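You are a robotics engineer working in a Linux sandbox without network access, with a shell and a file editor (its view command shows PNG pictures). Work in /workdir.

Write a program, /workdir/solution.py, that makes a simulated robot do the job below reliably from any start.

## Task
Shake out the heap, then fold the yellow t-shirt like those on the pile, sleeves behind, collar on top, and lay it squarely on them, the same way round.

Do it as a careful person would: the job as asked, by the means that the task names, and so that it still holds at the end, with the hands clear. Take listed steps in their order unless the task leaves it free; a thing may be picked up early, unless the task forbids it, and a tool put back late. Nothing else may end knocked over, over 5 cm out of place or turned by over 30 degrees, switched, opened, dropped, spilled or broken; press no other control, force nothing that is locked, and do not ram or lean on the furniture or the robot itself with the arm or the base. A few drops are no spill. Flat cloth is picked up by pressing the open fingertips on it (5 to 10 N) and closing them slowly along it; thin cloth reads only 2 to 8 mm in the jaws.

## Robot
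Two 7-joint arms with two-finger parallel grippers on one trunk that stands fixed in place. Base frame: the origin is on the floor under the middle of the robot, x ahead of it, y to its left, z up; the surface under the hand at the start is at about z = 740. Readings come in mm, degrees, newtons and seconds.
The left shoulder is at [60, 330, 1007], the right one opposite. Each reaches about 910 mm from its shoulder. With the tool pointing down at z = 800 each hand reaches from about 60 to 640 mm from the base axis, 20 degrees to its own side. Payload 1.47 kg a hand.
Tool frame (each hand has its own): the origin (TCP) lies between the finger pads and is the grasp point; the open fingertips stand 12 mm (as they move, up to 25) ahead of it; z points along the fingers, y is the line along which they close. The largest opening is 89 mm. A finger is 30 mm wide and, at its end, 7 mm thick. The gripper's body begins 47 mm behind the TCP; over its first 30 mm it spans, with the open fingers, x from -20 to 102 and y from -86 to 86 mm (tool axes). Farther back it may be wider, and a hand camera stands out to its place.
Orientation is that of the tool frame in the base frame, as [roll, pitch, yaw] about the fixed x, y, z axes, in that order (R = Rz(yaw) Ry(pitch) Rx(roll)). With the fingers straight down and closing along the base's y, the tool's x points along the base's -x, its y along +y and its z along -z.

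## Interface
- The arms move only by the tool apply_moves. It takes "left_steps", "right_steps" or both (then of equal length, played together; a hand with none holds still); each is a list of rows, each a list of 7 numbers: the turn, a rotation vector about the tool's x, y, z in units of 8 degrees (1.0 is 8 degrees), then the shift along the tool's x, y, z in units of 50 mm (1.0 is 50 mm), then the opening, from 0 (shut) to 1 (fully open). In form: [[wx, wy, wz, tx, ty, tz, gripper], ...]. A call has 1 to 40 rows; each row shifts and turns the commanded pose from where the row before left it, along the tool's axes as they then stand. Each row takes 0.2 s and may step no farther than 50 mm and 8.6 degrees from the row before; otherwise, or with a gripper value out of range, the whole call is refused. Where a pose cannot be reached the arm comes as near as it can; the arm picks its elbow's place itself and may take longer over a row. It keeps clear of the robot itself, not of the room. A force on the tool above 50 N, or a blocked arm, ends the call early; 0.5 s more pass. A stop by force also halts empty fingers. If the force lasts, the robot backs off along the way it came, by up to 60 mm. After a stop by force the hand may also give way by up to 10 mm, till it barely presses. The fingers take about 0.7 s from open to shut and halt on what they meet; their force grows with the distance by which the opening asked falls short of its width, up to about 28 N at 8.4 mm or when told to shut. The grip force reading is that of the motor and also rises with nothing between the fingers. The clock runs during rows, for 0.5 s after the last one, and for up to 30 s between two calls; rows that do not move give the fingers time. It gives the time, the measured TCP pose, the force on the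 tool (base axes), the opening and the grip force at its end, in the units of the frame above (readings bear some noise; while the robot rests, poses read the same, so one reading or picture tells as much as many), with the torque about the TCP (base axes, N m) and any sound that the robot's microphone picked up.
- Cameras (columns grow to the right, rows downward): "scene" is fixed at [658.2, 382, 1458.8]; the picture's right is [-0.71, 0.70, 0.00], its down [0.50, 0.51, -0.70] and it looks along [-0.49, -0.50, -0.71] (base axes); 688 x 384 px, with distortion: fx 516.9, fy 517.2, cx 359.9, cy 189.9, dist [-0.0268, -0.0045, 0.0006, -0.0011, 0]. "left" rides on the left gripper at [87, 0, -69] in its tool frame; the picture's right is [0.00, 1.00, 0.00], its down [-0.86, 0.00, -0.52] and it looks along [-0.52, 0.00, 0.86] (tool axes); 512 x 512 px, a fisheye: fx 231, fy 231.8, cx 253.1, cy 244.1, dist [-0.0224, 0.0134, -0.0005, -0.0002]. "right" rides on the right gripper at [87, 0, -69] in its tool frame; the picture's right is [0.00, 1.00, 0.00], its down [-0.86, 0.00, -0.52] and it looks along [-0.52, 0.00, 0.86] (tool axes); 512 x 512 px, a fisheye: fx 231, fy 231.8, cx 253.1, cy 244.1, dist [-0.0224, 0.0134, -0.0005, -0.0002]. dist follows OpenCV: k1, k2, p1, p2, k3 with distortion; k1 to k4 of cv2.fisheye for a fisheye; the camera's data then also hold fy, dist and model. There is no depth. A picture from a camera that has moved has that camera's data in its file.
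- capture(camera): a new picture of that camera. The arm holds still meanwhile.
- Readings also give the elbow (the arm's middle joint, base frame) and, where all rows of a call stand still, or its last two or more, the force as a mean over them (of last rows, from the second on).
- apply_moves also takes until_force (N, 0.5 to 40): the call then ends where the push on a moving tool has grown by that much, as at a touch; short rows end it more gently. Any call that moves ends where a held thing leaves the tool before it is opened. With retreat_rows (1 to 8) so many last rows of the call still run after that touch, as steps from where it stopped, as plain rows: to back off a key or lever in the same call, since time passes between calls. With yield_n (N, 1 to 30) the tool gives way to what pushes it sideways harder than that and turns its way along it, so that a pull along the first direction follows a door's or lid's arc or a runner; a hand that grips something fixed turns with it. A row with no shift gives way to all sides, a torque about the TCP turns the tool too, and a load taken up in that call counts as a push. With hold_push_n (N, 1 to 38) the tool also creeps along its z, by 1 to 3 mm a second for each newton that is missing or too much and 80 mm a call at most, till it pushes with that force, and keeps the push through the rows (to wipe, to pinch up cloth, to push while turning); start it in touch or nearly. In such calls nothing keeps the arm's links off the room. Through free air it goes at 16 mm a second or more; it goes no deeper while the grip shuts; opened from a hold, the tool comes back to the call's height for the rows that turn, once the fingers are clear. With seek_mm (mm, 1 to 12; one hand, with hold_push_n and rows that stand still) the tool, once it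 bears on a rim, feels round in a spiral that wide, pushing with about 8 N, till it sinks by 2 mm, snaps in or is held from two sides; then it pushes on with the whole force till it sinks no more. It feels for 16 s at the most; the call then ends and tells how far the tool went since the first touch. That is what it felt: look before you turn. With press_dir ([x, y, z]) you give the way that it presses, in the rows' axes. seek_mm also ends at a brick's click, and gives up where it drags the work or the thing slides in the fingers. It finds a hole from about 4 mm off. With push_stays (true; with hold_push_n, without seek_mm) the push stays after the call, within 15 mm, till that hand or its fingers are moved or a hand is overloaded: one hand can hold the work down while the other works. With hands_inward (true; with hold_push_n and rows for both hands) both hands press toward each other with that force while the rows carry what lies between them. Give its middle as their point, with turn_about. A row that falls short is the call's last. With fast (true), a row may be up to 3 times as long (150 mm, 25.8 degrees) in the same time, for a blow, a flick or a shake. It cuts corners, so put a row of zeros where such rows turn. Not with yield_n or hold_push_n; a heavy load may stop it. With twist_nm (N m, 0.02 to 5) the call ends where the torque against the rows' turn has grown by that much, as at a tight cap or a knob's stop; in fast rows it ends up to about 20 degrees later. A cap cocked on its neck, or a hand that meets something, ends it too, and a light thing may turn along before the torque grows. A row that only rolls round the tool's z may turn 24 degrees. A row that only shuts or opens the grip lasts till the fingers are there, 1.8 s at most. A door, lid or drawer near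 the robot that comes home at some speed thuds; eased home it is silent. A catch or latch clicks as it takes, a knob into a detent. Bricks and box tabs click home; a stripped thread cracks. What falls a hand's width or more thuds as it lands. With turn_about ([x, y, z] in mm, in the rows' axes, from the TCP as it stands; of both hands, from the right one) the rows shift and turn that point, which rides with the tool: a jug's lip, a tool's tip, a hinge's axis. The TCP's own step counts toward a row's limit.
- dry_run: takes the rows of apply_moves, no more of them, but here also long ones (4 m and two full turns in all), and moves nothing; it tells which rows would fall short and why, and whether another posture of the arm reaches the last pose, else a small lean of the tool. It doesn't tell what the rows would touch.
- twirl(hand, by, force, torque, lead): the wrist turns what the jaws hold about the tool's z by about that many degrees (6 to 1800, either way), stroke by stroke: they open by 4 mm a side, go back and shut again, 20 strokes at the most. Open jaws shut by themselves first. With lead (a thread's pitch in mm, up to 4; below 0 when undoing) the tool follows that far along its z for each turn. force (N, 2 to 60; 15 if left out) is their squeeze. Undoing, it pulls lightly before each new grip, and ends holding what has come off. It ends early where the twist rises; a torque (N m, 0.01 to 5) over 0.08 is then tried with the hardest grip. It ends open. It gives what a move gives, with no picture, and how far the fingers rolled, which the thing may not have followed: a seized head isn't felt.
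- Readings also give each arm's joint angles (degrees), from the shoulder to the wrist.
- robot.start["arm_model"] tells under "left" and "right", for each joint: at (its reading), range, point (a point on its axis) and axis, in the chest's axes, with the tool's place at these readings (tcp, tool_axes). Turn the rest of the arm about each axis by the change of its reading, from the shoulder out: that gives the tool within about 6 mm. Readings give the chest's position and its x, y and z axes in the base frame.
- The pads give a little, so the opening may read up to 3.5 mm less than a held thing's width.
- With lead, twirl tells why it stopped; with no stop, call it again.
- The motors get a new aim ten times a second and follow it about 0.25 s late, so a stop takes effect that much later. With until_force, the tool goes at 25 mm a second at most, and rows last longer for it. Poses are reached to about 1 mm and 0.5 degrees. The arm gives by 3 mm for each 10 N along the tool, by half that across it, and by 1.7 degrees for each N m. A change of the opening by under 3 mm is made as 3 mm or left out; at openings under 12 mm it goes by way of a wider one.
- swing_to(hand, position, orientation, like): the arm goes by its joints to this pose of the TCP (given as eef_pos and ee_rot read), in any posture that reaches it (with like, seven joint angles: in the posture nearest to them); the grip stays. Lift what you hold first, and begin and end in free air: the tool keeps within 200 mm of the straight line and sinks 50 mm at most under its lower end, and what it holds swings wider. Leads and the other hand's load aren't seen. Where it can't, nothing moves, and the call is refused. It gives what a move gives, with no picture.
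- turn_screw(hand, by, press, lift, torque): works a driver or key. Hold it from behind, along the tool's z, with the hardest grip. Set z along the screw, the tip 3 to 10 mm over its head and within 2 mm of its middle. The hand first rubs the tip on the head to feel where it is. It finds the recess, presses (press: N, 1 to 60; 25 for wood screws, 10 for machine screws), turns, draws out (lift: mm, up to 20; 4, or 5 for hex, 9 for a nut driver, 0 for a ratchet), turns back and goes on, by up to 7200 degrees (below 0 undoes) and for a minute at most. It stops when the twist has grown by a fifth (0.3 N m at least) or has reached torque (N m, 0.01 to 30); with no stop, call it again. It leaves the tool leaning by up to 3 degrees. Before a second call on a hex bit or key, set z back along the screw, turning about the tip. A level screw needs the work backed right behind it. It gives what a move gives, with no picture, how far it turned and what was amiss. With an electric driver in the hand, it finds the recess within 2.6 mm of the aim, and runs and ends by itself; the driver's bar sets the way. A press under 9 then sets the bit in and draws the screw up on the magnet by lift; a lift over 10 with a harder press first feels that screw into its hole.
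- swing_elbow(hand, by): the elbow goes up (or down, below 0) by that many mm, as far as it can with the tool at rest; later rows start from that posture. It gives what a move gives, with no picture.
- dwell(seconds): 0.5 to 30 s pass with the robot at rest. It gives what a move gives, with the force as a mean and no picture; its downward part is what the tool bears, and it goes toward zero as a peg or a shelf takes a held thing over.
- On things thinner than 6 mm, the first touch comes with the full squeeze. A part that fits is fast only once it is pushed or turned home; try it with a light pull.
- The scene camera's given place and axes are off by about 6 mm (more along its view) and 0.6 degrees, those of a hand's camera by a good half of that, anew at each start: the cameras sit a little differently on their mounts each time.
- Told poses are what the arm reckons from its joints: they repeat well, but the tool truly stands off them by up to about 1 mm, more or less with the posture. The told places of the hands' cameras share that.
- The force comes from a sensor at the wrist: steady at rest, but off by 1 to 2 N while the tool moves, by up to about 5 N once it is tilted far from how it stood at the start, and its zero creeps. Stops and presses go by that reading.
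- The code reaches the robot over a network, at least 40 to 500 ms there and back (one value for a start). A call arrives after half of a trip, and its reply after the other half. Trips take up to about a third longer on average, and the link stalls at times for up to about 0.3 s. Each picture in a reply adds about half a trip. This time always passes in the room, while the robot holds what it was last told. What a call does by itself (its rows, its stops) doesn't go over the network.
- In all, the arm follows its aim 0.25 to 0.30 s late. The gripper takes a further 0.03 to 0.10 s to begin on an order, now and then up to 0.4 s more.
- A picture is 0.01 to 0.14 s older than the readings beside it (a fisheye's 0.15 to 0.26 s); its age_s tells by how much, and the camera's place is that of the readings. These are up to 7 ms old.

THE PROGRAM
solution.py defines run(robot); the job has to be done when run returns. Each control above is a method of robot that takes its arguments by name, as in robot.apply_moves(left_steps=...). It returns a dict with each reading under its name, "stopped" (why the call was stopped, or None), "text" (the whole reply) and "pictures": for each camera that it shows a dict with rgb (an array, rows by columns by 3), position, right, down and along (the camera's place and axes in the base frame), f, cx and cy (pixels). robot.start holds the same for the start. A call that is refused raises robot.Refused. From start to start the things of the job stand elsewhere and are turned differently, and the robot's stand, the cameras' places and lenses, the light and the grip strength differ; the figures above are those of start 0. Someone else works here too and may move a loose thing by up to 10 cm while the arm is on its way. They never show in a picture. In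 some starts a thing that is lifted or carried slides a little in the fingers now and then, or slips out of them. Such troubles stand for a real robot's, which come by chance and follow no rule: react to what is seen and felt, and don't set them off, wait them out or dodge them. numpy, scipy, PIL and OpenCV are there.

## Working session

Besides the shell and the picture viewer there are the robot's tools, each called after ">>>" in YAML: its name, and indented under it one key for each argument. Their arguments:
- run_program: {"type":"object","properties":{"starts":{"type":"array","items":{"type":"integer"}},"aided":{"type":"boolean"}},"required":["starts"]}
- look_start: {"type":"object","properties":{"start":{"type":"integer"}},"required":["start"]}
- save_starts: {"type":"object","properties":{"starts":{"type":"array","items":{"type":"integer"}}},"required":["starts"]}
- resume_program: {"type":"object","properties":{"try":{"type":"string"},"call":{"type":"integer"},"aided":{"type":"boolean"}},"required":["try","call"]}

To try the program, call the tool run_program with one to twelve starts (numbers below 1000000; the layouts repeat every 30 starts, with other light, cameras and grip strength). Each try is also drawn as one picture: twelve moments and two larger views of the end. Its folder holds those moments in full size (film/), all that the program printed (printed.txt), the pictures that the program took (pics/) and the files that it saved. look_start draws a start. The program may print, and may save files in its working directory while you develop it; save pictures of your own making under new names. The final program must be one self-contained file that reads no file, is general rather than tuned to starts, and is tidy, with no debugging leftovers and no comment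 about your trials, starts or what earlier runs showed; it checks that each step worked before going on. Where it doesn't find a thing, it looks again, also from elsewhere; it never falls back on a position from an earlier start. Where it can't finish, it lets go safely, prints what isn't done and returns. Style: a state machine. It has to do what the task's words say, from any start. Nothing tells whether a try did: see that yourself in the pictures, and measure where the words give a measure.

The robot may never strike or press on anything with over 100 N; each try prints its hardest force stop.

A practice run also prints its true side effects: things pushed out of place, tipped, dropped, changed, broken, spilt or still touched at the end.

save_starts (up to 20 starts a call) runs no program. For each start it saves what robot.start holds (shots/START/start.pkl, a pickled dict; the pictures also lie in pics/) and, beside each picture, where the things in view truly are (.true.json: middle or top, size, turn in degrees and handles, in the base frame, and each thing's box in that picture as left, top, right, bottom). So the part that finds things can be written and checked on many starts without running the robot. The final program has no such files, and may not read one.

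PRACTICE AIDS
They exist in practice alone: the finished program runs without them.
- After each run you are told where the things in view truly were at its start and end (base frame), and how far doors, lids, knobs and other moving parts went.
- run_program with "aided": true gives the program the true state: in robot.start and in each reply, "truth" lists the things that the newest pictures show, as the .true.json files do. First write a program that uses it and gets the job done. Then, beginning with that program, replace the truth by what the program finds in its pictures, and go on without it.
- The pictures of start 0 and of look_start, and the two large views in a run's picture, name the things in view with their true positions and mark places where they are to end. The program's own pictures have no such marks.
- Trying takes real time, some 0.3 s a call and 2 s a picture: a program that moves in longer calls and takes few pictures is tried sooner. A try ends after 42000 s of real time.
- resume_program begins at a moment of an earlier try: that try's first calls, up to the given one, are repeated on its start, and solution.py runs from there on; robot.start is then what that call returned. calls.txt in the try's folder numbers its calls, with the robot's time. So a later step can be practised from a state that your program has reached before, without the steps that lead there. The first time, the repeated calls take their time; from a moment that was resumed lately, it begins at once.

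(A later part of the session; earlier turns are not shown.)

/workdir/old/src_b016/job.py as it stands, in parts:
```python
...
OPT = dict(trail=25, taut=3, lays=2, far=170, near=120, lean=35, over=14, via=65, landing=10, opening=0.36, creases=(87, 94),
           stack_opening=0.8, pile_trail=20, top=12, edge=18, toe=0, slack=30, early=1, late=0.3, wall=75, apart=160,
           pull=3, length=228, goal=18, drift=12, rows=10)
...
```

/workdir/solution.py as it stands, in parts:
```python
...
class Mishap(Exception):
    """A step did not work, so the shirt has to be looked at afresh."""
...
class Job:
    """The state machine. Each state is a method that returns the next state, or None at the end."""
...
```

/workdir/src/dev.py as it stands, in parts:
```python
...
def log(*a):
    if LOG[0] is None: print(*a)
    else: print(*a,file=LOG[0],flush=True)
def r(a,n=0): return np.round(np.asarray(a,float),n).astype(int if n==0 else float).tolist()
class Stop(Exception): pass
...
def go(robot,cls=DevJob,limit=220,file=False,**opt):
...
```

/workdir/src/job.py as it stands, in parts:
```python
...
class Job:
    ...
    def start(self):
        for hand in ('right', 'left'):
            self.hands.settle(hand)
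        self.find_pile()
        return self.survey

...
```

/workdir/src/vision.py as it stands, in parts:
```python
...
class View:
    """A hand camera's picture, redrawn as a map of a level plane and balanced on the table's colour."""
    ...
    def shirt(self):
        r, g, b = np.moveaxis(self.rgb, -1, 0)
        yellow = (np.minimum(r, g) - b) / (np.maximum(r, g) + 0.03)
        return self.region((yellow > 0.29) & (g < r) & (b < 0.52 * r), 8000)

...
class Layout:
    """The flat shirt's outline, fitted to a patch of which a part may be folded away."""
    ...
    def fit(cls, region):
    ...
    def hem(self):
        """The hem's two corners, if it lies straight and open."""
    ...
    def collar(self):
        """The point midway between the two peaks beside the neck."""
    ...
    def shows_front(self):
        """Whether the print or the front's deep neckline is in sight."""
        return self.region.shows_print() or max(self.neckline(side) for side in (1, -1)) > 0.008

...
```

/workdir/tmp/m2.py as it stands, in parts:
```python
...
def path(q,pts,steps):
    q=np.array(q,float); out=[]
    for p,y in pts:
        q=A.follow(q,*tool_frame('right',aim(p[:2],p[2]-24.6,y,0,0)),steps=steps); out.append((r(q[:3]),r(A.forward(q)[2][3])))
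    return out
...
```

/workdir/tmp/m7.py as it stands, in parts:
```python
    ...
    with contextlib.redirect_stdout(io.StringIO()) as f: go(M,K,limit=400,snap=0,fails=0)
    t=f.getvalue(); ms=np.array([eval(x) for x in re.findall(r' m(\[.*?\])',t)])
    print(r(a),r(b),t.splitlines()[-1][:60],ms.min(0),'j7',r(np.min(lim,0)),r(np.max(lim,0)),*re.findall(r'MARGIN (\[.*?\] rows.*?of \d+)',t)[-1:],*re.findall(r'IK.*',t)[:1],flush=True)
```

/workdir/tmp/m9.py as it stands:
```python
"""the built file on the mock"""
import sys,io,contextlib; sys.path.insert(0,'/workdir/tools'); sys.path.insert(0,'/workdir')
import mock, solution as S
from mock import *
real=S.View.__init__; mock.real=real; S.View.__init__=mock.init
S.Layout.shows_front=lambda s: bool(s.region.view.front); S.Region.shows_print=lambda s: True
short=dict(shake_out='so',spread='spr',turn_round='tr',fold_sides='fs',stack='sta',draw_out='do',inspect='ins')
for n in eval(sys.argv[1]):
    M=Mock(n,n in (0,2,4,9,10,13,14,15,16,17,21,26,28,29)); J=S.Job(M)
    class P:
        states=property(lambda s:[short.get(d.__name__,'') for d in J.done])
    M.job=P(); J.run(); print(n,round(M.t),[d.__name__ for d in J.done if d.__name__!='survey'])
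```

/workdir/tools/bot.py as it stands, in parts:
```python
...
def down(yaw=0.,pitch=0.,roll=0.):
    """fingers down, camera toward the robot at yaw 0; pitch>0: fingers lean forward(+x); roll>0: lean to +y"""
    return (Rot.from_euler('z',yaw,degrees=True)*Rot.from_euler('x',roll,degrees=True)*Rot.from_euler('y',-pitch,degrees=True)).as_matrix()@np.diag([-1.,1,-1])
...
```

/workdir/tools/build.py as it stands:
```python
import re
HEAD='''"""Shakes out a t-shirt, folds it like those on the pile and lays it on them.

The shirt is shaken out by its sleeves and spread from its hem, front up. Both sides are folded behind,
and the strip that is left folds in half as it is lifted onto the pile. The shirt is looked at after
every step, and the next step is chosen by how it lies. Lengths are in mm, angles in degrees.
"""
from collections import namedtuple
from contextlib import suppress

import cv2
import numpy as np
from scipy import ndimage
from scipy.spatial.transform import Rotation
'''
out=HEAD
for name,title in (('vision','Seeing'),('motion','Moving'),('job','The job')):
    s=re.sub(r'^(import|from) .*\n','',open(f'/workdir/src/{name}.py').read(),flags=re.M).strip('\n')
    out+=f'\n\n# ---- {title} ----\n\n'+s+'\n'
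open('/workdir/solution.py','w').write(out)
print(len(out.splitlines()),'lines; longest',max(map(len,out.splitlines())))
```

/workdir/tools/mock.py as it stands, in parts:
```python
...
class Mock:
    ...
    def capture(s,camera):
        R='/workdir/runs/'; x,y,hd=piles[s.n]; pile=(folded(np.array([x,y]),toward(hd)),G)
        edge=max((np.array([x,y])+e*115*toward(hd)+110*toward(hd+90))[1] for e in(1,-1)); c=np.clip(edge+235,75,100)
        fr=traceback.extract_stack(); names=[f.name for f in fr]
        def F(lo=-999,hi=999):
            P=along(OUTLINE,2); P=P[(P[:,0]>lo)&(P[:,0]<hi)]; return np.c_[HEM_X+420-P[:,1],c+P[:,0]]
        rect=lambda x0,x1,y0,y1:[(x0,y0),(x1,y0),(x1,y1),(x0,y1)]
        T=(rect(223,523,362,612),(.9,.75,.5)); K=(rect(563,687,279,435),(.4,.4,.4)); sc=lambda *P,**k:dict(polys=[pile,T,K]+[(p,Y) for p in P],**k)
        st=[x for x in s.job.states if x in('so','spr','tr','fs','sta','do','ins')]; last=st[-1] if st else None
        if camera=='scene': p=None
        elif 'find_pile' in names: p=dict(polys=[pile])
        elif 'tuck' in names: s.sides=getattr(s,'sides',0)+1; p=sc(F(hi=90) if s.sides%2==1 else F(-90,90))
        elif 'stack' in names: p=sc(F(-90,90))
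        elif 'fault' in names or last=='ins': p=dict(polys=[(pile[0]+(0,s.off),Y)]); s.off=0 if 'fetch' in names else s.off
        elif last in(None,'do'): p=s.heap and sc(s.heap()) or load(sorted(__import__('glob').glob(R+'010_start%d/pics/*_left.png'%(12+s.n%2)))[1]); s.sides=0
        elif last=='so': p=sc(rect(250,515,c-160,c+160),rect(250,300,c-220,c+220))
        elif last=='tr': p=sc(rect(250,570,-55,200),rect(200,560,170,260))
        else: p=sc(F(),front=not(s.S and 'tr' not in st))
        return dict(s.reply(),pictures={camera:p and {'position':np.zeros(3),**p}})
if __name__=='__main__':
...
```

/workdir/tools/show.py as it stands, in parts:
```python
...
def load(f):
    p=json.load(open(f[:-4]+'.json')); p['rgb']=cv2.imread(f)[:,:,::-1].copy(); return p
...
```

```bash
cd /workdir && cat > tmp/t6.py <<'E'
import sys; sys.path.insert(0,'/workdir/tools')
from pics import *
from multiprocessing import Pool
def one(f):
    v=View(load(f)); R=v.shirt()
    if not R or abs(load(f)['position'][0]-476)>8: return
    L=Layout.fit(R); h=L.hem()
    if not h: return
    g=np.abs(R.distance(np.linspace(*h,20))).max()
    return f,round(L.score),round(g),L.down[0]<-0.9 and L.shows_front(),round(np.linalg.norm(L.collar()-np.mean(h,0)))
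F=[f for b in ('018','019','020') for f in sorted(glob.glob(f'/workdir/runs/{b}_start*/pics/*_left.png')) if '/000_' not in f]
with Pool(2) as p: O=[o for o in p.map(one,F) if o]
print(len(F),len(O))
for o in O:
    if o[2]>=20 or o[1]<400 or (o[3] and o[4]<408): print(o)
E
time python tmp/t6.py
cat > tmp/m11.py <<'E'
"""one state on real pictures"""
import sys,io,contextlib,re,glob; sys.path.insert(0,'tools'); sys.path.insert(0,'.')
from mock import *
class M(Mock):
    def capture(s,camera):
        d=super().capture(camera)
        if camera=='left': d['pictures'][camera]=load(s.file)
        return d
class J(DevJob):
    def recover(s): raise Stop()
    def survey(s):
        if s.done[-1]!=s.start and s.done[-1].__name__!='survey' and len(s.done)>2: raise Stop()
        Job.survey(s); s.done+=[s.shake_out]; return getattr(s,OPT['state'])
    def grips(s,choices,*a,**k):
        choices=list(choices); g=super().grips(choices,*a,**k); log('CHOICE',[c is g for c in choices].index(True),[r(x.xy)+[r(x.yaw)] for x in g.values()]); return g
state=sys.argv[1]
for f in sys.argv[2:]:
    n=int(re.search(r'start(\d+)',f)[1]); m=M(n%30); m.file=f
    with contextlib.redirect_stdout(io.StringIO()) as o: go(m,J,snap=0,state=state)
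    t=o.getvalue(); ms=np.array([eval(x) for x in re.findall(r' m(\[.*?\])',t)])
    print(f[5:],t.splitlines()[-1][:60],ms.min(0),*re.findall(r'CHOICE.*',t),*re.findall(r'IK.*',t)[:1],flush=True)
E
python tmp/m11.py dangle runs/020_start115/pics/{131,143,157,169,182,195,208,221,233,246,258,055}_left.png
```

```text
372 193
('/workdir/runs/018_start60/pics/044_left.png', 360, 17, np.False_, 414)
('/workdir/runs/018_start69/pics/045_left.png', 407, 29, np.False_, 382)
('/workdir/runs/019_start101/pics/034_left.png', 842, 7, np.True_, 401)
('/workdir/runs/019_start103/pics/104_left.png', 384, 5, np.False_, 400)
('/workdir/runs/019_start104/pics/108_left.png', 342, 5, np.False_, 399)
('/workdir/runs/019_start105/pics/042_left.png', 448, 24, np.False_, 387)
('/workdir/runs/019_start106/pics/187_left.png', 340, 20, np.False_, 386)
('/workdir/runs/020_start115/pics/033_left.png', 736, 8, np.True_, 400)
('/workdir/runs/020_start115/pics/042_left.png', 812, 26, np.True_, 418)
('/workdir/runs/020_start115/pics/078_left.png', 639, 9, np.True_, 376)
('/workdir/runs/020_start115/pics/087_left.png', 792, 8, np.True_, 386)
('/workdir/runs/020_start115/pics/095_left.png', 804, 9, np.True_, 386)
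('/workdir/runs/020_start118/pics/044_left.png', 492, 24, np.False_, 388)
('/workdir/runs/020_start121/pics/033_left.png', 830, 8, np.True_, 407)
('/workdir/runs/020_start123/pics/033_left.png', 723, 9, np.True_, 396)
('/workdir/runs/020_start123/pics/043_left.png', 759, 22, np.True_, 414)
('/workdir/runs/020_start123/pics/051_left.png', 773, 21, np.True_, 413)
020_start115/pics/131_left.png beg dan do TIME [194  93] CHOICE 0 [[507, 94, 104]]
020_start115/pics/143_left.png beg dan do TIME [194  98] CHOICE 0 [[496, -26, -144]]
020_start115/pics/157_left.png beg dan do TIME [175  93] CHOICE 0 [[461, 43, 95]]
020_start115/pics/169_left.png beg dan do TIME [194  93] CHOICE 0 [[470, 25, 229]]
020_start115/pics/182_left.png beg dan do TIME [194  93] CHOICE 0 [[378, 51, 246]]
020_start115/pics/195_left.png beg dan do TIME [194  93] CHOICE 0 [[365, 45, 257]]
020_start115/pics/208_left.png beg dan do TIME [194  97] CHOICE 0 [[409, -27, -103]]
020_start115/pics/221_left.png beg dan do TIME [194  93] CHOICE 0 [[363, 10, 259]]
020_start115/pics/233_left.png beg dan do TIME [194  93] CHOICE 0 [[440, 96, 116]]
020_start115/pics/246_left.png beg dan do TIME [194  93] CHOICE 0 [[426, 62, 254]]
020_start115/pics/258_left.png beg dan do TIME [170  93] CHOICE 0 [[447, 39, 96]]
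020_start115/pics/055_left.png beg dan do TIME [194  93] CHOICE 0 [[591, 193, 123]]
real	1m36.774s
user	3m6.306s
sys	0m0.434s
```

```bash
cd /workdir && python tmp/m11.py spread runs/020_start1*/pics/02[0-3]_left.png runs/019_start1*/pics/02[0-3]_left.png runs/020_start1{12,13,14,15,17,21,23}/pics/03[1-4]_left.png; python tmp/m11.py turn_round runs/020_start1{16,18,19,20,22}/pics/03[1-4]_left.png runs/019_start1{00,03,04,05,06,11}/pics/03[1-4]_left.png;  python tmp/m11.py spread runs/020_start1{16,18,19,20,22}/pics/04[1-5]_left.png
```

```text
020_start112/pics/021_left.png beg spr TIME [47 98] CHOICE 0 [[560, 214, 89], [556, -62, -91]]
020_start113/pics/021_left.png beg spr TIME [43 98] CHOICE 0 [[557, 241, 90], [557, -31, -90]]
020_start114/pics/021_left.png beg spr TIME [44 98] CHOICE 0 [[558, 210, 88], [550, -62, -92]]
020_start115/pics/021_left.png beg spr TIME [45 98] CHOICE 0 [[548, 237, 91], [551, -36, -89]]
020_start116/pics/021_left.png beg spr TIME [43 98] CHOICE 0 [[573, 227, 91], [579, -45, -89]]
020_start117/pics/021_left.png beg spr TIME [35 98] CHOICE 2 [[568, 237, 92], [574, -26, -88]]
020_start118/pics/021_left.png beg spr TIME [39 98] CHOICE 0 [[582, 244, 91], [588, -25, -89]]
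020_start119/pics/021_left.png beg spr TIME [46 98] CHOICE 0 [[579, 213, 91], [583, -62, -89]]
020_start120/pics/021_left.png beg spr TIME [42 98] CHOICE 0 [[579, 211, 91], [581, -60, -89]]
020_start121/pics/021_left.png beg spr TIME [47 98] CHOICE 0 [[558, 214, 90], [558, -62, -90]]
020_start122/pics/021_left.png beg spr TIME [41 98] CHOICE 0 [[573, 215, 91], [579, -54, -89]]
020_start123/pics/021_left.png beg spr TIME [43 98] CHOICE 0 [[557, 232, 90], [557, -40, -90]]
019_start100/pics/021_left.png beg spr TIME [44 98] CHOICE 0 [[506, 195, 92], [516, -78, -88]]
019_start101/pics/023_left.png beg spr TIME [42 98] CHOICE 0 [[541, 191, 86], [523, -79, -94]]
019_start102/pics/022_left.png beg spr TIME [50 98] CHOICE 0 [[500, 274, 95], [524, -5, -85]]
019_start103/pics/022_left.png beg spr TIME [50 98] CHOICE 0 [[547, 226, 92], [553, -52, -88]]
019_start104/pics/023_left.png beg spr TIME [42 98] CHOICE 0 [[510, 195, 92], [520, -75, -88]]
019_start105/pics/021_left.png beg spr TIME [44 98] CHOICE 0 [[544, 209, 93], [556, -63, -87]]
019_start106/pics/021_left.png beg spr TIME [47 98] CHOICE 0 [[559, 190, 88], [553, -86, -92]]
019_start107/pics/020_left.png  [194  98]
019_start108/pics/021_left.png beg spr TIME [48 98] CHOICE 0 [[505, 239, 91], [509, -37, -89]]
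019_start109/pics/023_left.png beg spr TIME [50 98] CHOICE 0 [[496, 253, 95], [522, -25, -85]]
019_start110/pics/021_left.png beg spr TIME [50 98] CHOICE 0 [[494, 244, 93], [510, -34, -87]]
019_start111/pics/021_left.png beg spr TIME [38 98] CHOICE 0 [[549, 186, 89], [547, -81, -91]]
020_start112/pics/032_left.png beg spr TIME [38 68] CHOICE 0 [[245, 209, 89], [243, -64, -91]]
020_start113/pics/033_left.png beg spr TIME [39 73] CHOICE 0 [[239, 235, 89], [239, -40, -91]]
020_start114/pics/033_left.png beg spr TIME [31 65] CHOICE 0 [[236, 208, 90], [230, -58, -90]]
020_start115/pics/033_left.png beg spr TIME [49 72] CHOICE 0 [[253, 231, 89], [246, -51, -91]]
020_start117/pics/033_left.png beg spr TIME [38 77] CHOICE 0 [[259, 237, 86], [243, -32, -94]]
020_start121/pics/033_left.png beg spr TIME [41 69] CHOICE 0 [[250, 211, 88], [245, -64, -92]]
020_start123/pics/033_left.png beg spr TIME [47 76] CHOICE 0 [[255, 237, 90], [253, -44, -90]]
020_start116/pics/031_left.png beg tr TIME [ 6 70] CHOICE 0 [[240, 231, 268], [228, -33, -92]]
020_start118/pics/033_left.png beg tr TIME [ 7 76] CHOICE 0 [[246, 235, 271], [251, -31, -89]]
020_start119/pics/033_left.png beg tr TIME [ 7 67] CHOICE 0 [[249, 203, 270], [249, -59, -90]]
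020_start120/pics/033_left.png beg tr TIME [ 7 62] CHOICE 0 [[239, 213, 268], [229, -54, -92]]
020_start122/pics/033_left.png beg tr TIME [14 62] CHOICE 0 [[254, 212, 268], [244, -66, -92]]
019_start100/pics/033_left.png beg tr TIME [12 61] CHOICE 0 [[236, 214, 268], [228, -59, -92]]
019_start103/pics/034_left.png beg tr TIME [ 8 66] CHOICE 0 [[223, 230, 270], [225, -37, -90]]
019_start104/pics/034_left.png beg tr TIME [ 9 62] CHOICE 0 [[251, 201, 267], [237, -63, -93]]
019_start105/pics/033_left.png beg tr TIME [11 66] CHOICE 0 [[249, 209, 269], [247, -58, -91]]
019_start106/pics/033_left.png beg tr TIME [ 9 66] CHOICE 0 [[251, 207, 269], [247, -59, -91]]
019_start111/pics/033_left.png beg tr TIME [ 9 63] CHOICE 0 [[232, 208, 270], [236, -57, -90]]
020_start116/pics/042_left.png beg spr TIME [78 98] CHOICE 0 [[272, -56, 180], [548, -65, -180]]
020_start118/pics/044_left.png beg spr TIME [66 98] CHOICE 0 [[284, -70, 188], [557, -39, -172]]
020_start119/pics/043_left.png beg spr TIME [66 98] CHOICE 0 [[275, -87, 179], [536, -89, -181]]
020_start120/pics/044_left.png beg spr TIME [75 98] CHOICE 0 [[264, -74, 181], [540, -73, -179]]
020_start122/pics/043_left.png beg spr TIME [74 98] CHOICE 0 [[265, -88, 178], [536, -94, -182]]
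```

```bash
cd /workdir && python tools/build.py && cp solution.py old/solution_v3_untried.py && python tmp/m9.py "(13,12)" && cat > old/wrapper_021.py <<'E'
import sys; sys.path.insert(0,'/workdir/src')
from dev import *
V={**{n:dict(force='strip') for n in (115,123,101,121)},**{n:dict(force='pile') for n in (112,117,113)},**{n:dict(force='half') for n in (118,122)}}
class J(DevJob):
    forced=False
    def survey(s):
        nxt=super().survey()
        if s.layout.hem(): log('   length',r(np.linalg.norm(s.layout.collar()-np.mean(s.layout.hem(),0))))
        if s.forced and nxt in (s.spread,s.turn_round) and s.done[-1]==s.shake_out: s.states.append('OPEN'); raise Stop()
        return nxt
    def force(s,kind):
        if OPT.get('force')==kind and not s.forced: s.forced=True; return True
    def tuck(s,crease,outward):
        v=super().tuck(crease,outward)
        if s.force('half') or outward[1]<0 and s.force('strip'): raise Mishap('forced')
        return v
    def fault(s):
        f=super().fault()
        return 'forced' if s.force('pile') else f
def options(n): return V.get(n,{})
def run(robot):
    n=int(os.getcwd().split('start')[-1])
    go(robot,J,limit=345 if n in V else 215,file=True,fails=6,snap=0,**options(n))
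E
cp old/wrapper_021.py solution.py && cat > tmp/m12.py <<'E'
import sys; sys.path.insert(0,'tools'); sys.path.insert(0,'.')
from mock import *
import solution as W
import io,contextlib
for n in (115,112,118):
    with contextlib.redirect_stdout(io.StringIO()) as o: OPT.clear(); go(Mock(n%30,n==118),W.J,limit=345,fails=6,snap=0,**W.options(n))
    print(n,o.getvalue().splitlines()[-1])
E
python tmp/m12.py
```

```text
1061 lines; longest 124
The shirt lies folded on the pile.
13 147 ['start', 'shake_out', 'true_up', 'spread', 'turn_round', 'spread', 'fold_sides', 'stack', 'inspect']
The shirt lies folded on the pile.
12 129 ['start', 'shake_out', 'true_up', 'spread', 'spread', 'fold_sides', 'stack', 'inspect']
115 beg so tu spr spr fs !forced! rec fs sta ins RESULT None along [-110, 112] sides [(93, -92), (92, -93), (92, -92)] pile [222, 187]
112 beg so tu spr spr fs sta ins RESULT None along [-111, 113] sides [(92, -93), (93, -93), (93, -93)] pile [223, 188] fet do so OPEN TIME
118 beg so tu spr tr spr fs !forced! rec fs !a side does not lie fo! rec fet do so OPEN TIME
```

>>> run_program:
  starts: [115,123,101,121,112,117,113,118,122,106,70,105]
  aided: true

```text
start 115: the program ran to its end; ended at 208 s after 86 calls; force stops 0; side effects: none; picture: runs/021_start115/film.png
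truly, at the start (base frame, mm): yellow t-shirt middle [396.0, 76.0, 772.0], its own corners (two of the hem, then the upper outer ends) [[317.0, 72.0, 741.0], [389.0, 80.0, 741.0], [445.0, -22.0, 741.0], [341.0, 153.0, 741.0]], the middle of its top edge [480.0, 54.0, 745.0], 21% lying open; bamboo tray middle [373.0, 487.0, 751.0], turned -90.0 degrees; stone caddy middle [624.0, 357.0, 751.0], turned -90.0 degrees; green soap bar middle [578.0, 497.0, 754.0], turned -82.0 degrees; wooden pot brush middle [663.0, 492.0, 774.0], turned -90.0 degrees; folded green t-shirt middle [393.0, -301.0, 771.0], turned -58.0 degrees; folded blue t-shirt middle [398.0, -295.0, 750.0], turned -61.0 degrees; sink stopper middle [583.0, 587.0, 757.0], turned -90.0 degrees; amber soap bottle middle [668.0, 577.0, 787.0], turned -90.0 degrees; steel pourer middle [728.0, 437.0, 761.0], turned -90.0 degrees
truly, at the end (base frame, mm): yellow t-shirt middle [384.0, 83.0, 748.0], its own corners (two of the hem, then the upper outer ends) [[587.0, -89.0, 742.0], [599.0, 227.0, 752.0], [272.0, 311.0, 743.0], [253.0, -125.0, 747.0]], the middle of its top edge [337.0, 96.0, 742.0], 78% lying open; folded green t-shirt middle [393.0, -301.0, 771.0], turned -58.0 degrees; folded blue t-shirt middle [398.0, -295.0, 750.0], turned -61.0 degrees; red towel middle [630.0, -296.0, 765.0], its own corners [[577.0, -316.0, 744.0], [630.0, -410.0, 743.0], [625.0, -278.0, 816.0], [676.0, -128.0, 741.0]], 20% lying open
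truly, parts that move: brown starter box lid flap turns from 90 (shut) to 0 (open) degrees: 0 at the start, 0 to 0 on the way, 0 at the end
fold_sides: forced
beg so tu spr spr fs !forced! rec so dan do so OPEN TIME

start 123: the program ran to its end; ended at 234 s after 97 calls; force stops 0; side effects: none; picture: runs/021_start123/film.png
truly, at the start (base frame, mm): yellow t-shirt middle [396.0, 76.0, 772.0], its own corners (two of the hem, then the upper outer ends) [[317.0, 72.0, 741.0], [389.0, 80.0, 741.0], [445.0, -22.0, 741.0], [341.0, 153.0, 741.0]], the middle of its top edge [480.0, 54.0, 745.0], 21% lying open; folded green t-shirt middle [401.0, -233.0, 771.0], turned -99.0 degrees; folded blue t-shirt middle [411.0, -236.0, 750.0], turned -102.0 degrees; bamboo tray middle [373.0, 487.0, 751.0], turned -90.0 degrees; stone caddy middle [625.0, 357.0, 751.0], turned -90.0 degrees; green soap bar middle [578.0, 497.0, 754.0], turned -82.0 degrees
truly, at the end (base frame, mm): yellow t-shirt middle [391.0, 89.0, 748.0], its own corners (two of the hem, then the upper outer ends) [[596.0, -81.0, 742.0], [589.0, 231.0, 761.0], [264.0, 315.0, 749.0], [250.0, -121.0, 746.0]], the middle of its top edge [289.0, 95.0, 742.0], 77% lying open; folded green t-shirt middle [401.0, -233.0, 771.0], turned -99.0 degrees; folded blue t-shirt middle [411.0, -236.0, 750.0], turned -102.0 degrees; red towel middle [629.0, -296.0, 765.0], its own corners [[577.0, -316.0, 744.0], [630.0, -410.0, 743.0], [625.0, -278.0, 816.0], [676.0, -129.0, 741.0]], 20% lying open
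truly, parts that move: brown starter box lid flap turns from 90 (shut) to 0 (open) degrees: 0 at the start, 0 to 0 on the way, 0 at the end
fold_sides: forced
shake_out: the cloth slipped out of a hand
beg so tu spr spr fs !forced! rec so !the cloth slipped out ! rec do so dan do so OPEN TIME

start 101: the program ran to its end; ended at 209 s after 87 calls; force stops 0; side effects: none; picture: runs/021_start101/film.png
truly, at the start (base frame, mm): yellow t-shirt middle [396.0, 76.0, 772.0], its own corners (two of the hem, then the upper outer ends) [[317.0, 72.0, 741.0], [389.0, 80.0, 741.0], [445.0, -22.0, 741.0], [341.0, 153.0, 741.0]], the middle of its top edge [480.0, 54.0, 745.0], 21% lying open; bamboo tray middle [373.0, 487.0, 751.0], turned -90.0 degrees; stone caddy middle [625.0, 357.0, 751.0], turned -90.0 degrees; green soap bar middle [578.0, 497.0, 754.0], turned -82.0 degrees; wooden pot brush middle [663.0, 492.0, 774.0], turned -90.0 degrees; folded green t-shirt middle [392.0, -305.0, 771.0], turned -85.0 degrees; sink stopper middle [583.0, 587.0, 757.0], turned -90.0 degrees; folded blue t-shirt middle [404.0, -298.0, 750.0], turned -88.0 degrees; amber soap bottle middle [668.0, 577.0, 787.0], turned -90.0 degrees; steel pourer middle [728.0, 437.0, 761.0], turned -90.0 degrees
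truly, at the end (base frame, mm): yellow t-shirt middle [374.0, 66.0, 747.0], its own corners (two of the hem, then the upper outer ends) [[569.0, -112.0, 742.0], [591.0, 196.0, 753.0], [276.0, 302.0, 745.0], [265.0, -146.0, 762.0]], the middle of its top edge [267.0, 66.0, 742.0], 78% lying open; folded green t-shirt middle [392.0, -305.0, 771.0], turned -85.0 degrees; folded blue t-shirt middle [404.0, -298.0, 750.0], turned -88.0 degrees; red towel middle [629.0, -296.0, 765.0], its own corners [[577.0, -316.0, 744.0], [630.0, -410.0, 743.0], [625.0, -278.0, 816.0], [676.0, -129.0, 741.0]], 20% lying open
fold_sides: forced
beg so tu spr spr fs !forced! rec so dan do so OPEN TIME

start 121: the program ran to its end; ended at 222 s after 86 calls; force stops 0; side effects: none; picture: runs/021_start121/film.png
truly, at the start (base frame, mm): yellow t-shirt middle [396.0, 76.0, 772.0], its own corners (two of the hem, then the upper outer ends) [[317.0, 72.0, 741.0], [389.0, 80.0, 741.0], [445.0, -22.0, 741.0], [341.0, 153.0, 741.0]], the middle of its top edge [480.0, 54.0, 745.0], 21% lying open; folded green t-shirt middle [393.0, -307.0, 771.0], turned -96.0 degrees; bamboo tray middle [373.0, 487.0, 751.0], turned -90.0 degrees; folded blue t-shirt middle [403.0, -310.0, 750.0], turned -99.0 degrees; stone caddy middle [625.0, 357.0, 751.0], turned -90.0 degrees; green soap bar middle [578.0, 497.0, 754.0], turned -82.0 degrees
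truly, at the end (base frame, mm): yellow t-shirt middle [391.0, 66.0, 747.0], its own corners (two of the hem, then the upper outer ends) [[602.0, -102.0, 742.0], [602.0, 217.0, 750.0], [258.0, 296.0, 747.0], [275.0, -165.0, 745.0]], the middle of its top edge [268.0, 82.0, 742.0], 80% lying open; folded green t-shirt middle [393.0, -307.0, 771.0], turned -96.0 degrees; folded blue t-shirt middle [403.0, -310.0, 750.0], turned -99.0 degrees; red towel middle [629.0, -296.0, 765.0], its own corners [[577.0, -316.0, 744.0], [630.0, -410.0, 743.0], [625.0, -278.0, 816.0], [676.0, -129.0, 741.0]], 20% lying open
fold_sides: forced
beg so tu spr spr fs !forced! rec so dan do so OPEN TIME

start 112: the program ran to its end; ended at 346 s after 145 calls; force stops 1, the hardest at 77 N; side effects: none; picture: runs/021_start112/film.png
truly, at the start (base frame, mm): yellow t-shirt middle [396.0, 76.0, 772.0], its own corners (two of the hem, then the upper outer ends) [[317.0, 72.0, 741.0], [389.0, 80.0, 741.0], [445.0, -22.0, 741.0], [341.0, 153.0, 741.0]], the middle of its top edge [480.0, 54.0, 745.0], 21% lying open; folded green t-shirt middle [385.0, -344.0, 771.0], turned -67.0 degrees; bamboo tray middle [373.0, 487.0, 751.0], turned -90.0 degrees; folded blue t-shirt middle [393.0, -337.0, 750.0], turned -70.0 degrees; stone caddy middle [624.0, 357.0, 751.0], turned -90.0 degrees
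truly, at the end (base frame, mm): yellow t-shirt middle [347.0, 52.0, 752.0], its own corners (two of the hem, then the upper outer ends) [[444.0, 197.0, 742.0], [280.0, 312.0, 758.0], [488.0, 59.0, 744.0], [352.0, -138.0, 742.0]], the middle of its top edge [326.0, -127.0, 762.0], 50% lying open; bamboo tray middle [373.0, 487.0, 751.0], turned -90.0 degrees; folded green t-shirt middle [382.0, -346.0, 771.0], turned -68.0 degrees; folded blue t-shirt middle [389.0, -338.0, 750.0], turned -70.0 degrees; stone caddy middle [624.0, 357.0, 751.0], turned -90.0 degrees; green soap bar middle [578.0, 497.0, 754.0], turned -82.0 degrees; red towel middle [630.0, -296.0, 764.0], its own corners [[577.0, -316.0, 744.0], [630.0, -410.0, 743.0], [639.0, -285.0, 825.0], [677.0, -128.0, 741.0]], 20% lying open; wooden pot brush middle [663.0, 492.0, 774.0], turned -90.0 degrees; sink stopper middle [583.0, 587.0, 757.0], turned -90.0 degrees
inspect: forced
shake_out: the arms have no room for a move
recover: a move ended early
survey: a move ended early
beg so tu spr spr fs sta ins RESULT None along [-112, 113] sides [(93, -90), (88, -90), (81, -82)] pile [216, 181] fet do so !the arms have no room ! rec !a move ended early! rec !a move ended early! rec fet do so dan do so dan do so TIME

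start 117: the program ran to its end; ended at 248 s after 106 calls; force stops 0; side effects: none; picture: runs/021_start117/film.png
truly, at the start (base frame, mm): yellow t-shirt middle [396.0, 76.0, 772.0], its own corners (two of the hem, then the upper outer ends) [[317.0, 72.0, 741.0], [389.0, 80.0, 741.0], [445.0, -22.0, 741.0], [341.0, 153.0, 741.0]], the middle of its top edge [480.0, 54.0, 745.0], 21% lying open; folded green t-shirt middle [343.0, -223.0, 771.0], turned -101.0 degrees; folded blue t-shirt middle [353.0, -225.0, 750.0], turned -104.0 degrees; red towel middle [630.0, -296.0, 765.0], its own corners [[577.0, -316.0, 744.0], [630.0, -410.0, 743.0], [625.0, -278.0, 816.0], [676.0, -128.0, 741.0]], 20% lying open; stone caddy middle [624.0, 357.0, 751.0], turned -90.0 degrees; bamboo tray middle [373.0, 487.0, 751.0], turned -90.0 degrees; green soap bar middle [578.0, 497.0, 754.0], turned -82.0 degrees
truly, at the end (base frame, mm): yellow t-shirt middle [388.0, 91.0, 748.0], its own corners (two of the hem, then the upper outer ends) [[514.0, -84.0, 742.0], [532.0, 233.0, 741.0], [286.0, 341.0, 750.0], [270.0, -112.0, 789.0]], the middle of its top edge [316.0, 101.0, 744.0], 72% lying open; folded green t-shirt middle [339.0, -222.0, 771.0], turned -101.0 degrees; folded blue t-shirt middle [349.0, -224.0, 750.0], turned -104.0 degrees; red towel middle [630.0, -296.0, 765.0], its own corners [[577.0, -316.0, 744.0], [630.0, -410.0, 743.0], [625.0, -278.0, 816.0], [676.0, -128.0, 741.0]], 20% lying open
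truly, parts that move: brown starter box lid flap turns from 90 (shut) to 0 (open) degrees: 0 at the start, 0 to 0 on the way, 0 at the end
inspect: forced
beg so tu spr spr fs sta ins RESULT None along [-119, 122] sides [(91, -88), (85, -88), (82, -77)] pile [216, 179] fet do so dan do so OPEN TIME

start 113: the program ran to its end; ended at 347 s after 131 calls; force stops 0; side effects: kid tee is still touched; picture: runs/021_start113/film.png
truly, at the start (base frame, mm): yellow t-shirt middle [396.0, 76.0, 772.0], its own corners (two of the hem, then the upper outer ends) [[317.0, 72.0, 741.0], [389.0, 80.0, 741.0], [445.0, -22.0, 741.0], [341.0, 153.0, 741.0]], the middle of its top edge [480.0, 54.0, 745.0], 21% lying open; folded green t-shirt middle [384.0, -231.0, 771.0], turned -86.0 degrees; folded blue t-shirt middle [396.0, -224.0, 750.0], turned -88.0 degrees; bamboo tray middle [373.0, 487.0, 751.0], turned -90.0 degrees; stone caddy middle [625.0, 357.0, 751.0], turned -90.0 degrees; green soap bar middle [578.0, 497.0, 754.0], turned -82.0 degrees; wooden pot brush middle [663.0, 492.0, 774.0], turned -90.0 degrees; red towel middle [629.0, -296.0, 765.0], its own corners [[577.0, -316.0, 744.0], [630.0, -410.0, 743.0], [625.0, -278.0, 816.0], [676.0, -129.0, 741.0]], 20% lying open
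truly, at the end (base frame, mm): yellow t-shirt middle [479.0, 92.0, 1061.0], its own corners (two of the hem, then the upper outer ends) [[522.0, 106.0, 1081.0], [523.0, -45.0, 1154.0], [443.0, 0.0, 851.0], [486.0, 282.0, 1111.0]], the middle of its top edge [456.0, 214.0, 982.0], 24% lying open; folded green t-shirt middle [382.0, -231.0, 771.0], turned -86.0 degrees; stone caddy middle [625.0, 357.0, 751.0], turned -90.0 degrees; folded blue t-shirt middle [394.0, -224.0, 750.0], turned -88.0 degrees
truly, parts that move: brown starter box lid flap turns from 90 (shut) to 0 (open) degrees: 0 at the start, 0 to 0 on the way, 0 at the end
spread: the cloth slipped out of a hand
inspect: forced
shake_out: the arms have no room for a move
beg so tu spr spr !the cloth slipped out ! rec do so so spr spr fs sta ins RESULT None along [-112, 120] sides [(93, -89), (91, -95), (85, -91)] pile [218, 182] fet do so !the arms have no room ! rec do so TIME

start 118: the program ran to its end; ended at 254 s after 108 calls; force stops 0; side effects: none; picture: runs/021_start118/film.png
truly, at the start (base frame, mm): yellow t-shirt middle [390.0, 58.0, 772.0], its own corners (two of the hem, then the upper outer ends) [[469.0, 62.0, 741.0], [397.0, 54.0, 741.0], [341.0, 156.0, 741.0], [445.0, -19.0, 741.0]], the middle of its top edge [306.0, 80.0, 745.0], 21% lying open; folded green t-shirt middle [409.0, -247.0, 771.0], turned -85.0 degrees; folded blue t-shirt middle [421.0, -240.0, 750.0], turned -88.0 degrees
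truly, at the end (base frame, mm): yellow t-shirt middle [366.0, 86.0, 746.0], its own corners (two of the hem, then the upper outer ends) [[549.0, -88.0, 755.0], [557.0, 223.0, 741.0], [289.0, 327.0, 752.0], [284.0, -146.0, 751.0]], the middle of its top edge [366.0, 91.0, 748.0], 71% lying open; folded green t-shirt middle [409.0, -247.0, 771.0], turned -85.0 degrees; folded blue t-shirt middle [421.0, -240.0, 750.0], turned -88.0 degrees; red towel middle [629.0, -296.0, 765.0], its own corners [[577.0, -316.0, 744.0], [630.0, -410.0, 743.0], [625.0, -278.0, 816.0], [676.0, -129.0, 741.0]], 20% lying open
truly, parts that move: brown starter box lid flap turns from 90 (shut) to 0 (open) degrees: 0 at the start, 0 to 0 on the way, 0 at the end
fold_sides: forced
beg so tu spr tr spr fs !forced! rec so dan do so dan do so OPEN TIME

start 122: the program ran to its end; ended at 216 s after 87 calls; force stops 0; side effects: none; picture: runs/021_start122/film.png
truly, at the start (base frame, mm): yellow t-shirt middle [390.0, 58.0, 772.0], its own corners (two of the hem, then the upper outer ends) [[469.0, 63.0, 741.0], [397.0, 54.0, 741.0], [341.0, 156.0, 741.0], [445.0, -19.0, 741.0]], the middle of its top edge [306.0, 80.0, 745.0], 21% lying open; red towel middle [630.0, -296.0, 765.0], its own corners [[577.0, -316.0, 744.0], [630.0, -410.0, 743.0], [625.0, -278.0, 816.0], [676.0, -128.0, 741.0]], 20% lying open; folded green t-shirt middle [371.0, -393.0, 771.0], turned -84.0 degrees; folded blue t-shirt middle [383.0, -384.0, 750.0], turned -87.0 degrees; stone caddy middle [624.0, 357.0, 751.0], turned -90.0 degrees; bamboo tray middle [373.0, 487.0, 751.0], turned -90.0 degrees
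truly, at the end (base frame, mm): yellow t-shirt middle [373.0, 76.0, 746.0], its own corners (two of the hem, then the upper outer ends) [[565.0, 222.0, 751.0], [573.0, -75.0, 743.0], [283.0, -156.0, 771.0], [280.0, 297.0, 776.0]], the middle of its top edge [380.0, 73.0, 746.0], 70% lying open; folded green t-shirt middle [371.0, -393.0, 771.0], turned -84.0 degrees; folded blue t-shirt middle [383.0, -384.0, 750.0], turned -87.0 degrees; red towel middle [630.0, -296.0, 764.0], its own corners [[577.0, -316.0, 744.0], [630.0, -410.0, 743.0], [639.0, -284.0, 825.0], [676.0, -128.0, 741.0]], 20% lying open
fold_sides: forced
beg so tu spr tr spr fs !forced! rec so dan do so OPEN TIME

start 106: the program ran to its end; ended at 182 s after 74 calls; force stops 0; side effects: none; picture: runs/021_start106/film.png
truly, at the start (base frame, mm): yellow t-shirt middle [390.0, 58.0, 772.0], its own corners (two of the hem, then the upper outer ends) [[469.0, 62.0, 741.0], [397.0, 54.0, 741.0], [341.0, 156.0, 741.0], [445.0, -19.0, 741.0]], the middle of its top edge [306.0, 80.0, 745.0], 21% lying open; stone caddy middle [625.0, 357.0, 751.0], turned -90.0 degrees; bamboo tray middle [373.0, 487.0, 751.0], turned -90.0 degrees; folded green t-shirt middle [395.0, -367.0, 771.0], turned -81.0 degrees; folded blue t-shirt middle [406.0, -355.0, 750.0], turned -83.0 degrees; green soap bar middle [578.0, 497.0, 754.0], turned -82.0 degrees
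truly, at the end (base frame, mm): yellow t-shirt middle [378.0, -372.0, 797.0], its own corners (two of the hem, then the upper outer ends) [[438.0, -350.0, 786.0], [440.0, -441.0, 801.0], [422.0, -322.0, 803.0], [449.0, -403.0, 783.0]], the middle of its top edge [495.0, -351.0, 783.0], 29% lying open; folded green t-shirt middle [390.0, -368.0, 771.0], turned -80.0 degrees; folded blue t-shirt middle [401.0, -356.0, 750.0], turned -83.0 degrees; red towel middle [630.0, -296.0, 764.0], its own corners [[577.0, -316.0, 744.0], [630.0, -410.0, 743.0], [639.0, -285.0, 825.0], [676.0, -129.0, 741.0]], 20% lying open
The shirt lies folded on the pile.
beg so tu spr tr spr fs sta ins RESULT None along [-119, 116] sides [(92, -94), (85, -94), (80, -86)] pile [221, 184]

start 70: the program ran to its end; ended at 177 s after 74 calls; force stops 0; side effects: none; picture: runs/021_start70/film.png
truly, at the start (base frame, mm): yellow t-shirt middle [390.0, 58.0, 772.0], its own corners (two of the hem, then the upper outer ends) [[469.0, 62.0, 741.0], [397.0, 54.0, 741.0], [341.0, 156.0, 741.0], [445.0, -19.0, 741.0]], the middle of its top edge [306.0, 80.0, 745.0], 21% lying open; red towel middle [629.0, -296.0, 765.0], its own corners [[577.0, -316.0, 744.0], [630.0, -410.0, 743.0], [625.0, -278.0, 816.0], [676.0, -129.0, 741.0]], 20% lying open; stone caddy middle [625.0, 357.0, 751.0], turned -90.0 degrees; folded green t-shirt middle [360.0, -394.0, 771.0], turned -93.0 degrees; bamboo tray middle [373.0, 487.0, 751.0], turned -90.0 degrees; folded blue t-shirt middle [370.0, -393.0, 750.0], turned -95.0 degrees; green soap bar middle [578.0, 497.0, 754.0], turned -82.0 degrees
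truly, at the end (base frame, mm): yellow t-shirt middle [343.0, -388.0, 799.0], its own corners (two of the hem, then the upper outer ends) [[420.0, -300.0, 794.0], [393.0, -440.0, 785.0], [406.0, -368.0, 791.0], [400.0, -423.0, 784.0]], the middle of its top edge [463.0, -401.0, 783.0], 28% lying open; folded green t-shirt middle [356.0, -393.0, 771.0], turned -92.0 degrees; folded blue t-shirt middle [366.0, -392.0, 750.0], turned -95.0 degrees; red towel middle [629.0, -296.0, 765.0], its own corners [[577.0, -316.0, 744.0], [630.0, -410.0, 743.0], [625.0, -278.0, 816.0], [676.0, -129.0, 741.0]], 20% lying open
The shirt lies folded on the pile.
beg so tu spr tr spr fs sta ins RESULT None along [-109, 119] sides [(86, -88), (93, -89), (79, -79)] pile [217, 182]

start 105: the program ran to its end; ended at 177 s after 75 calls; force stops 0; side effects: none; picture: runs/021_start105/film.png
truly, at the start (base frame, mm): yellow t-shirt middle [390.0, 58.0, 772.0], its own corners (two of the hem, then the upper outer ends) [[469.0, 62.0, 741.0], [397.0, 54.0, 741.0], [341.0, 156.0, 741.0], [445.0, -19.0, 741.0]], the middle of its top edge [306.0, 80.0, 745.0], 21% lying open; folded green t-shirt middle [398.0, -346.0, 771.0], turned -81.0 degrees; folded blue t-shirt middle [410.0, -335.0, 750.0], turned -84.0 degrees; red towel middle [629.0, -296.0, 765.0], its own corners [[577.0, -316.0, 744.0], [630.0, -410.0, 743.0], [625.0, -278.0, 816.0], [676.0, -129.0, 741.0]], 20% lying open; stone caddy middle [625.0, 357.0, 751.0], turned -90.0 degrees; bamboo tray middle [373.0, 487.0, 751.0], turned -90.0 degrees; green soap bar middle [578.0, 497.0, 754.0], turned -82.0 degrees
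truly, at the end (base frame, mm): yellow t-shirt middle [380.0, -350.0, 798.0], its own corners (two of the hem, then the upper outer ends) [[425.0, -332.0, 783.0], [465.0, -423.0, 789.0], [442.0, -316.0, 807.0], [430.0, -360.0, 783.0]], the middle of its top edge [500.0, -337.0, 783.0], 29% lying open; folded green t-shirt middle [395.0, -347.0, 771.0], turned -81.0 degrees; folded blue t-shirt middle [407.0, -336.0, 750.0], turned -84.0 degrees; red towel middle [630.0, -296.0, 764.0], its own corners [[577.0, -316.0, 744.0], [630.0, -410.0, 743.0], [639.0, -285.0, 825.0], [676.0, -129.0, 741.0]], 20% lying open
The shirt lies folded on the pile.
beg so tu spr tr spr fs sta ins RESULT None along [-116, 118] sides [(86, -95), (85, -95), (82, -83)] pile [220, 183]
```

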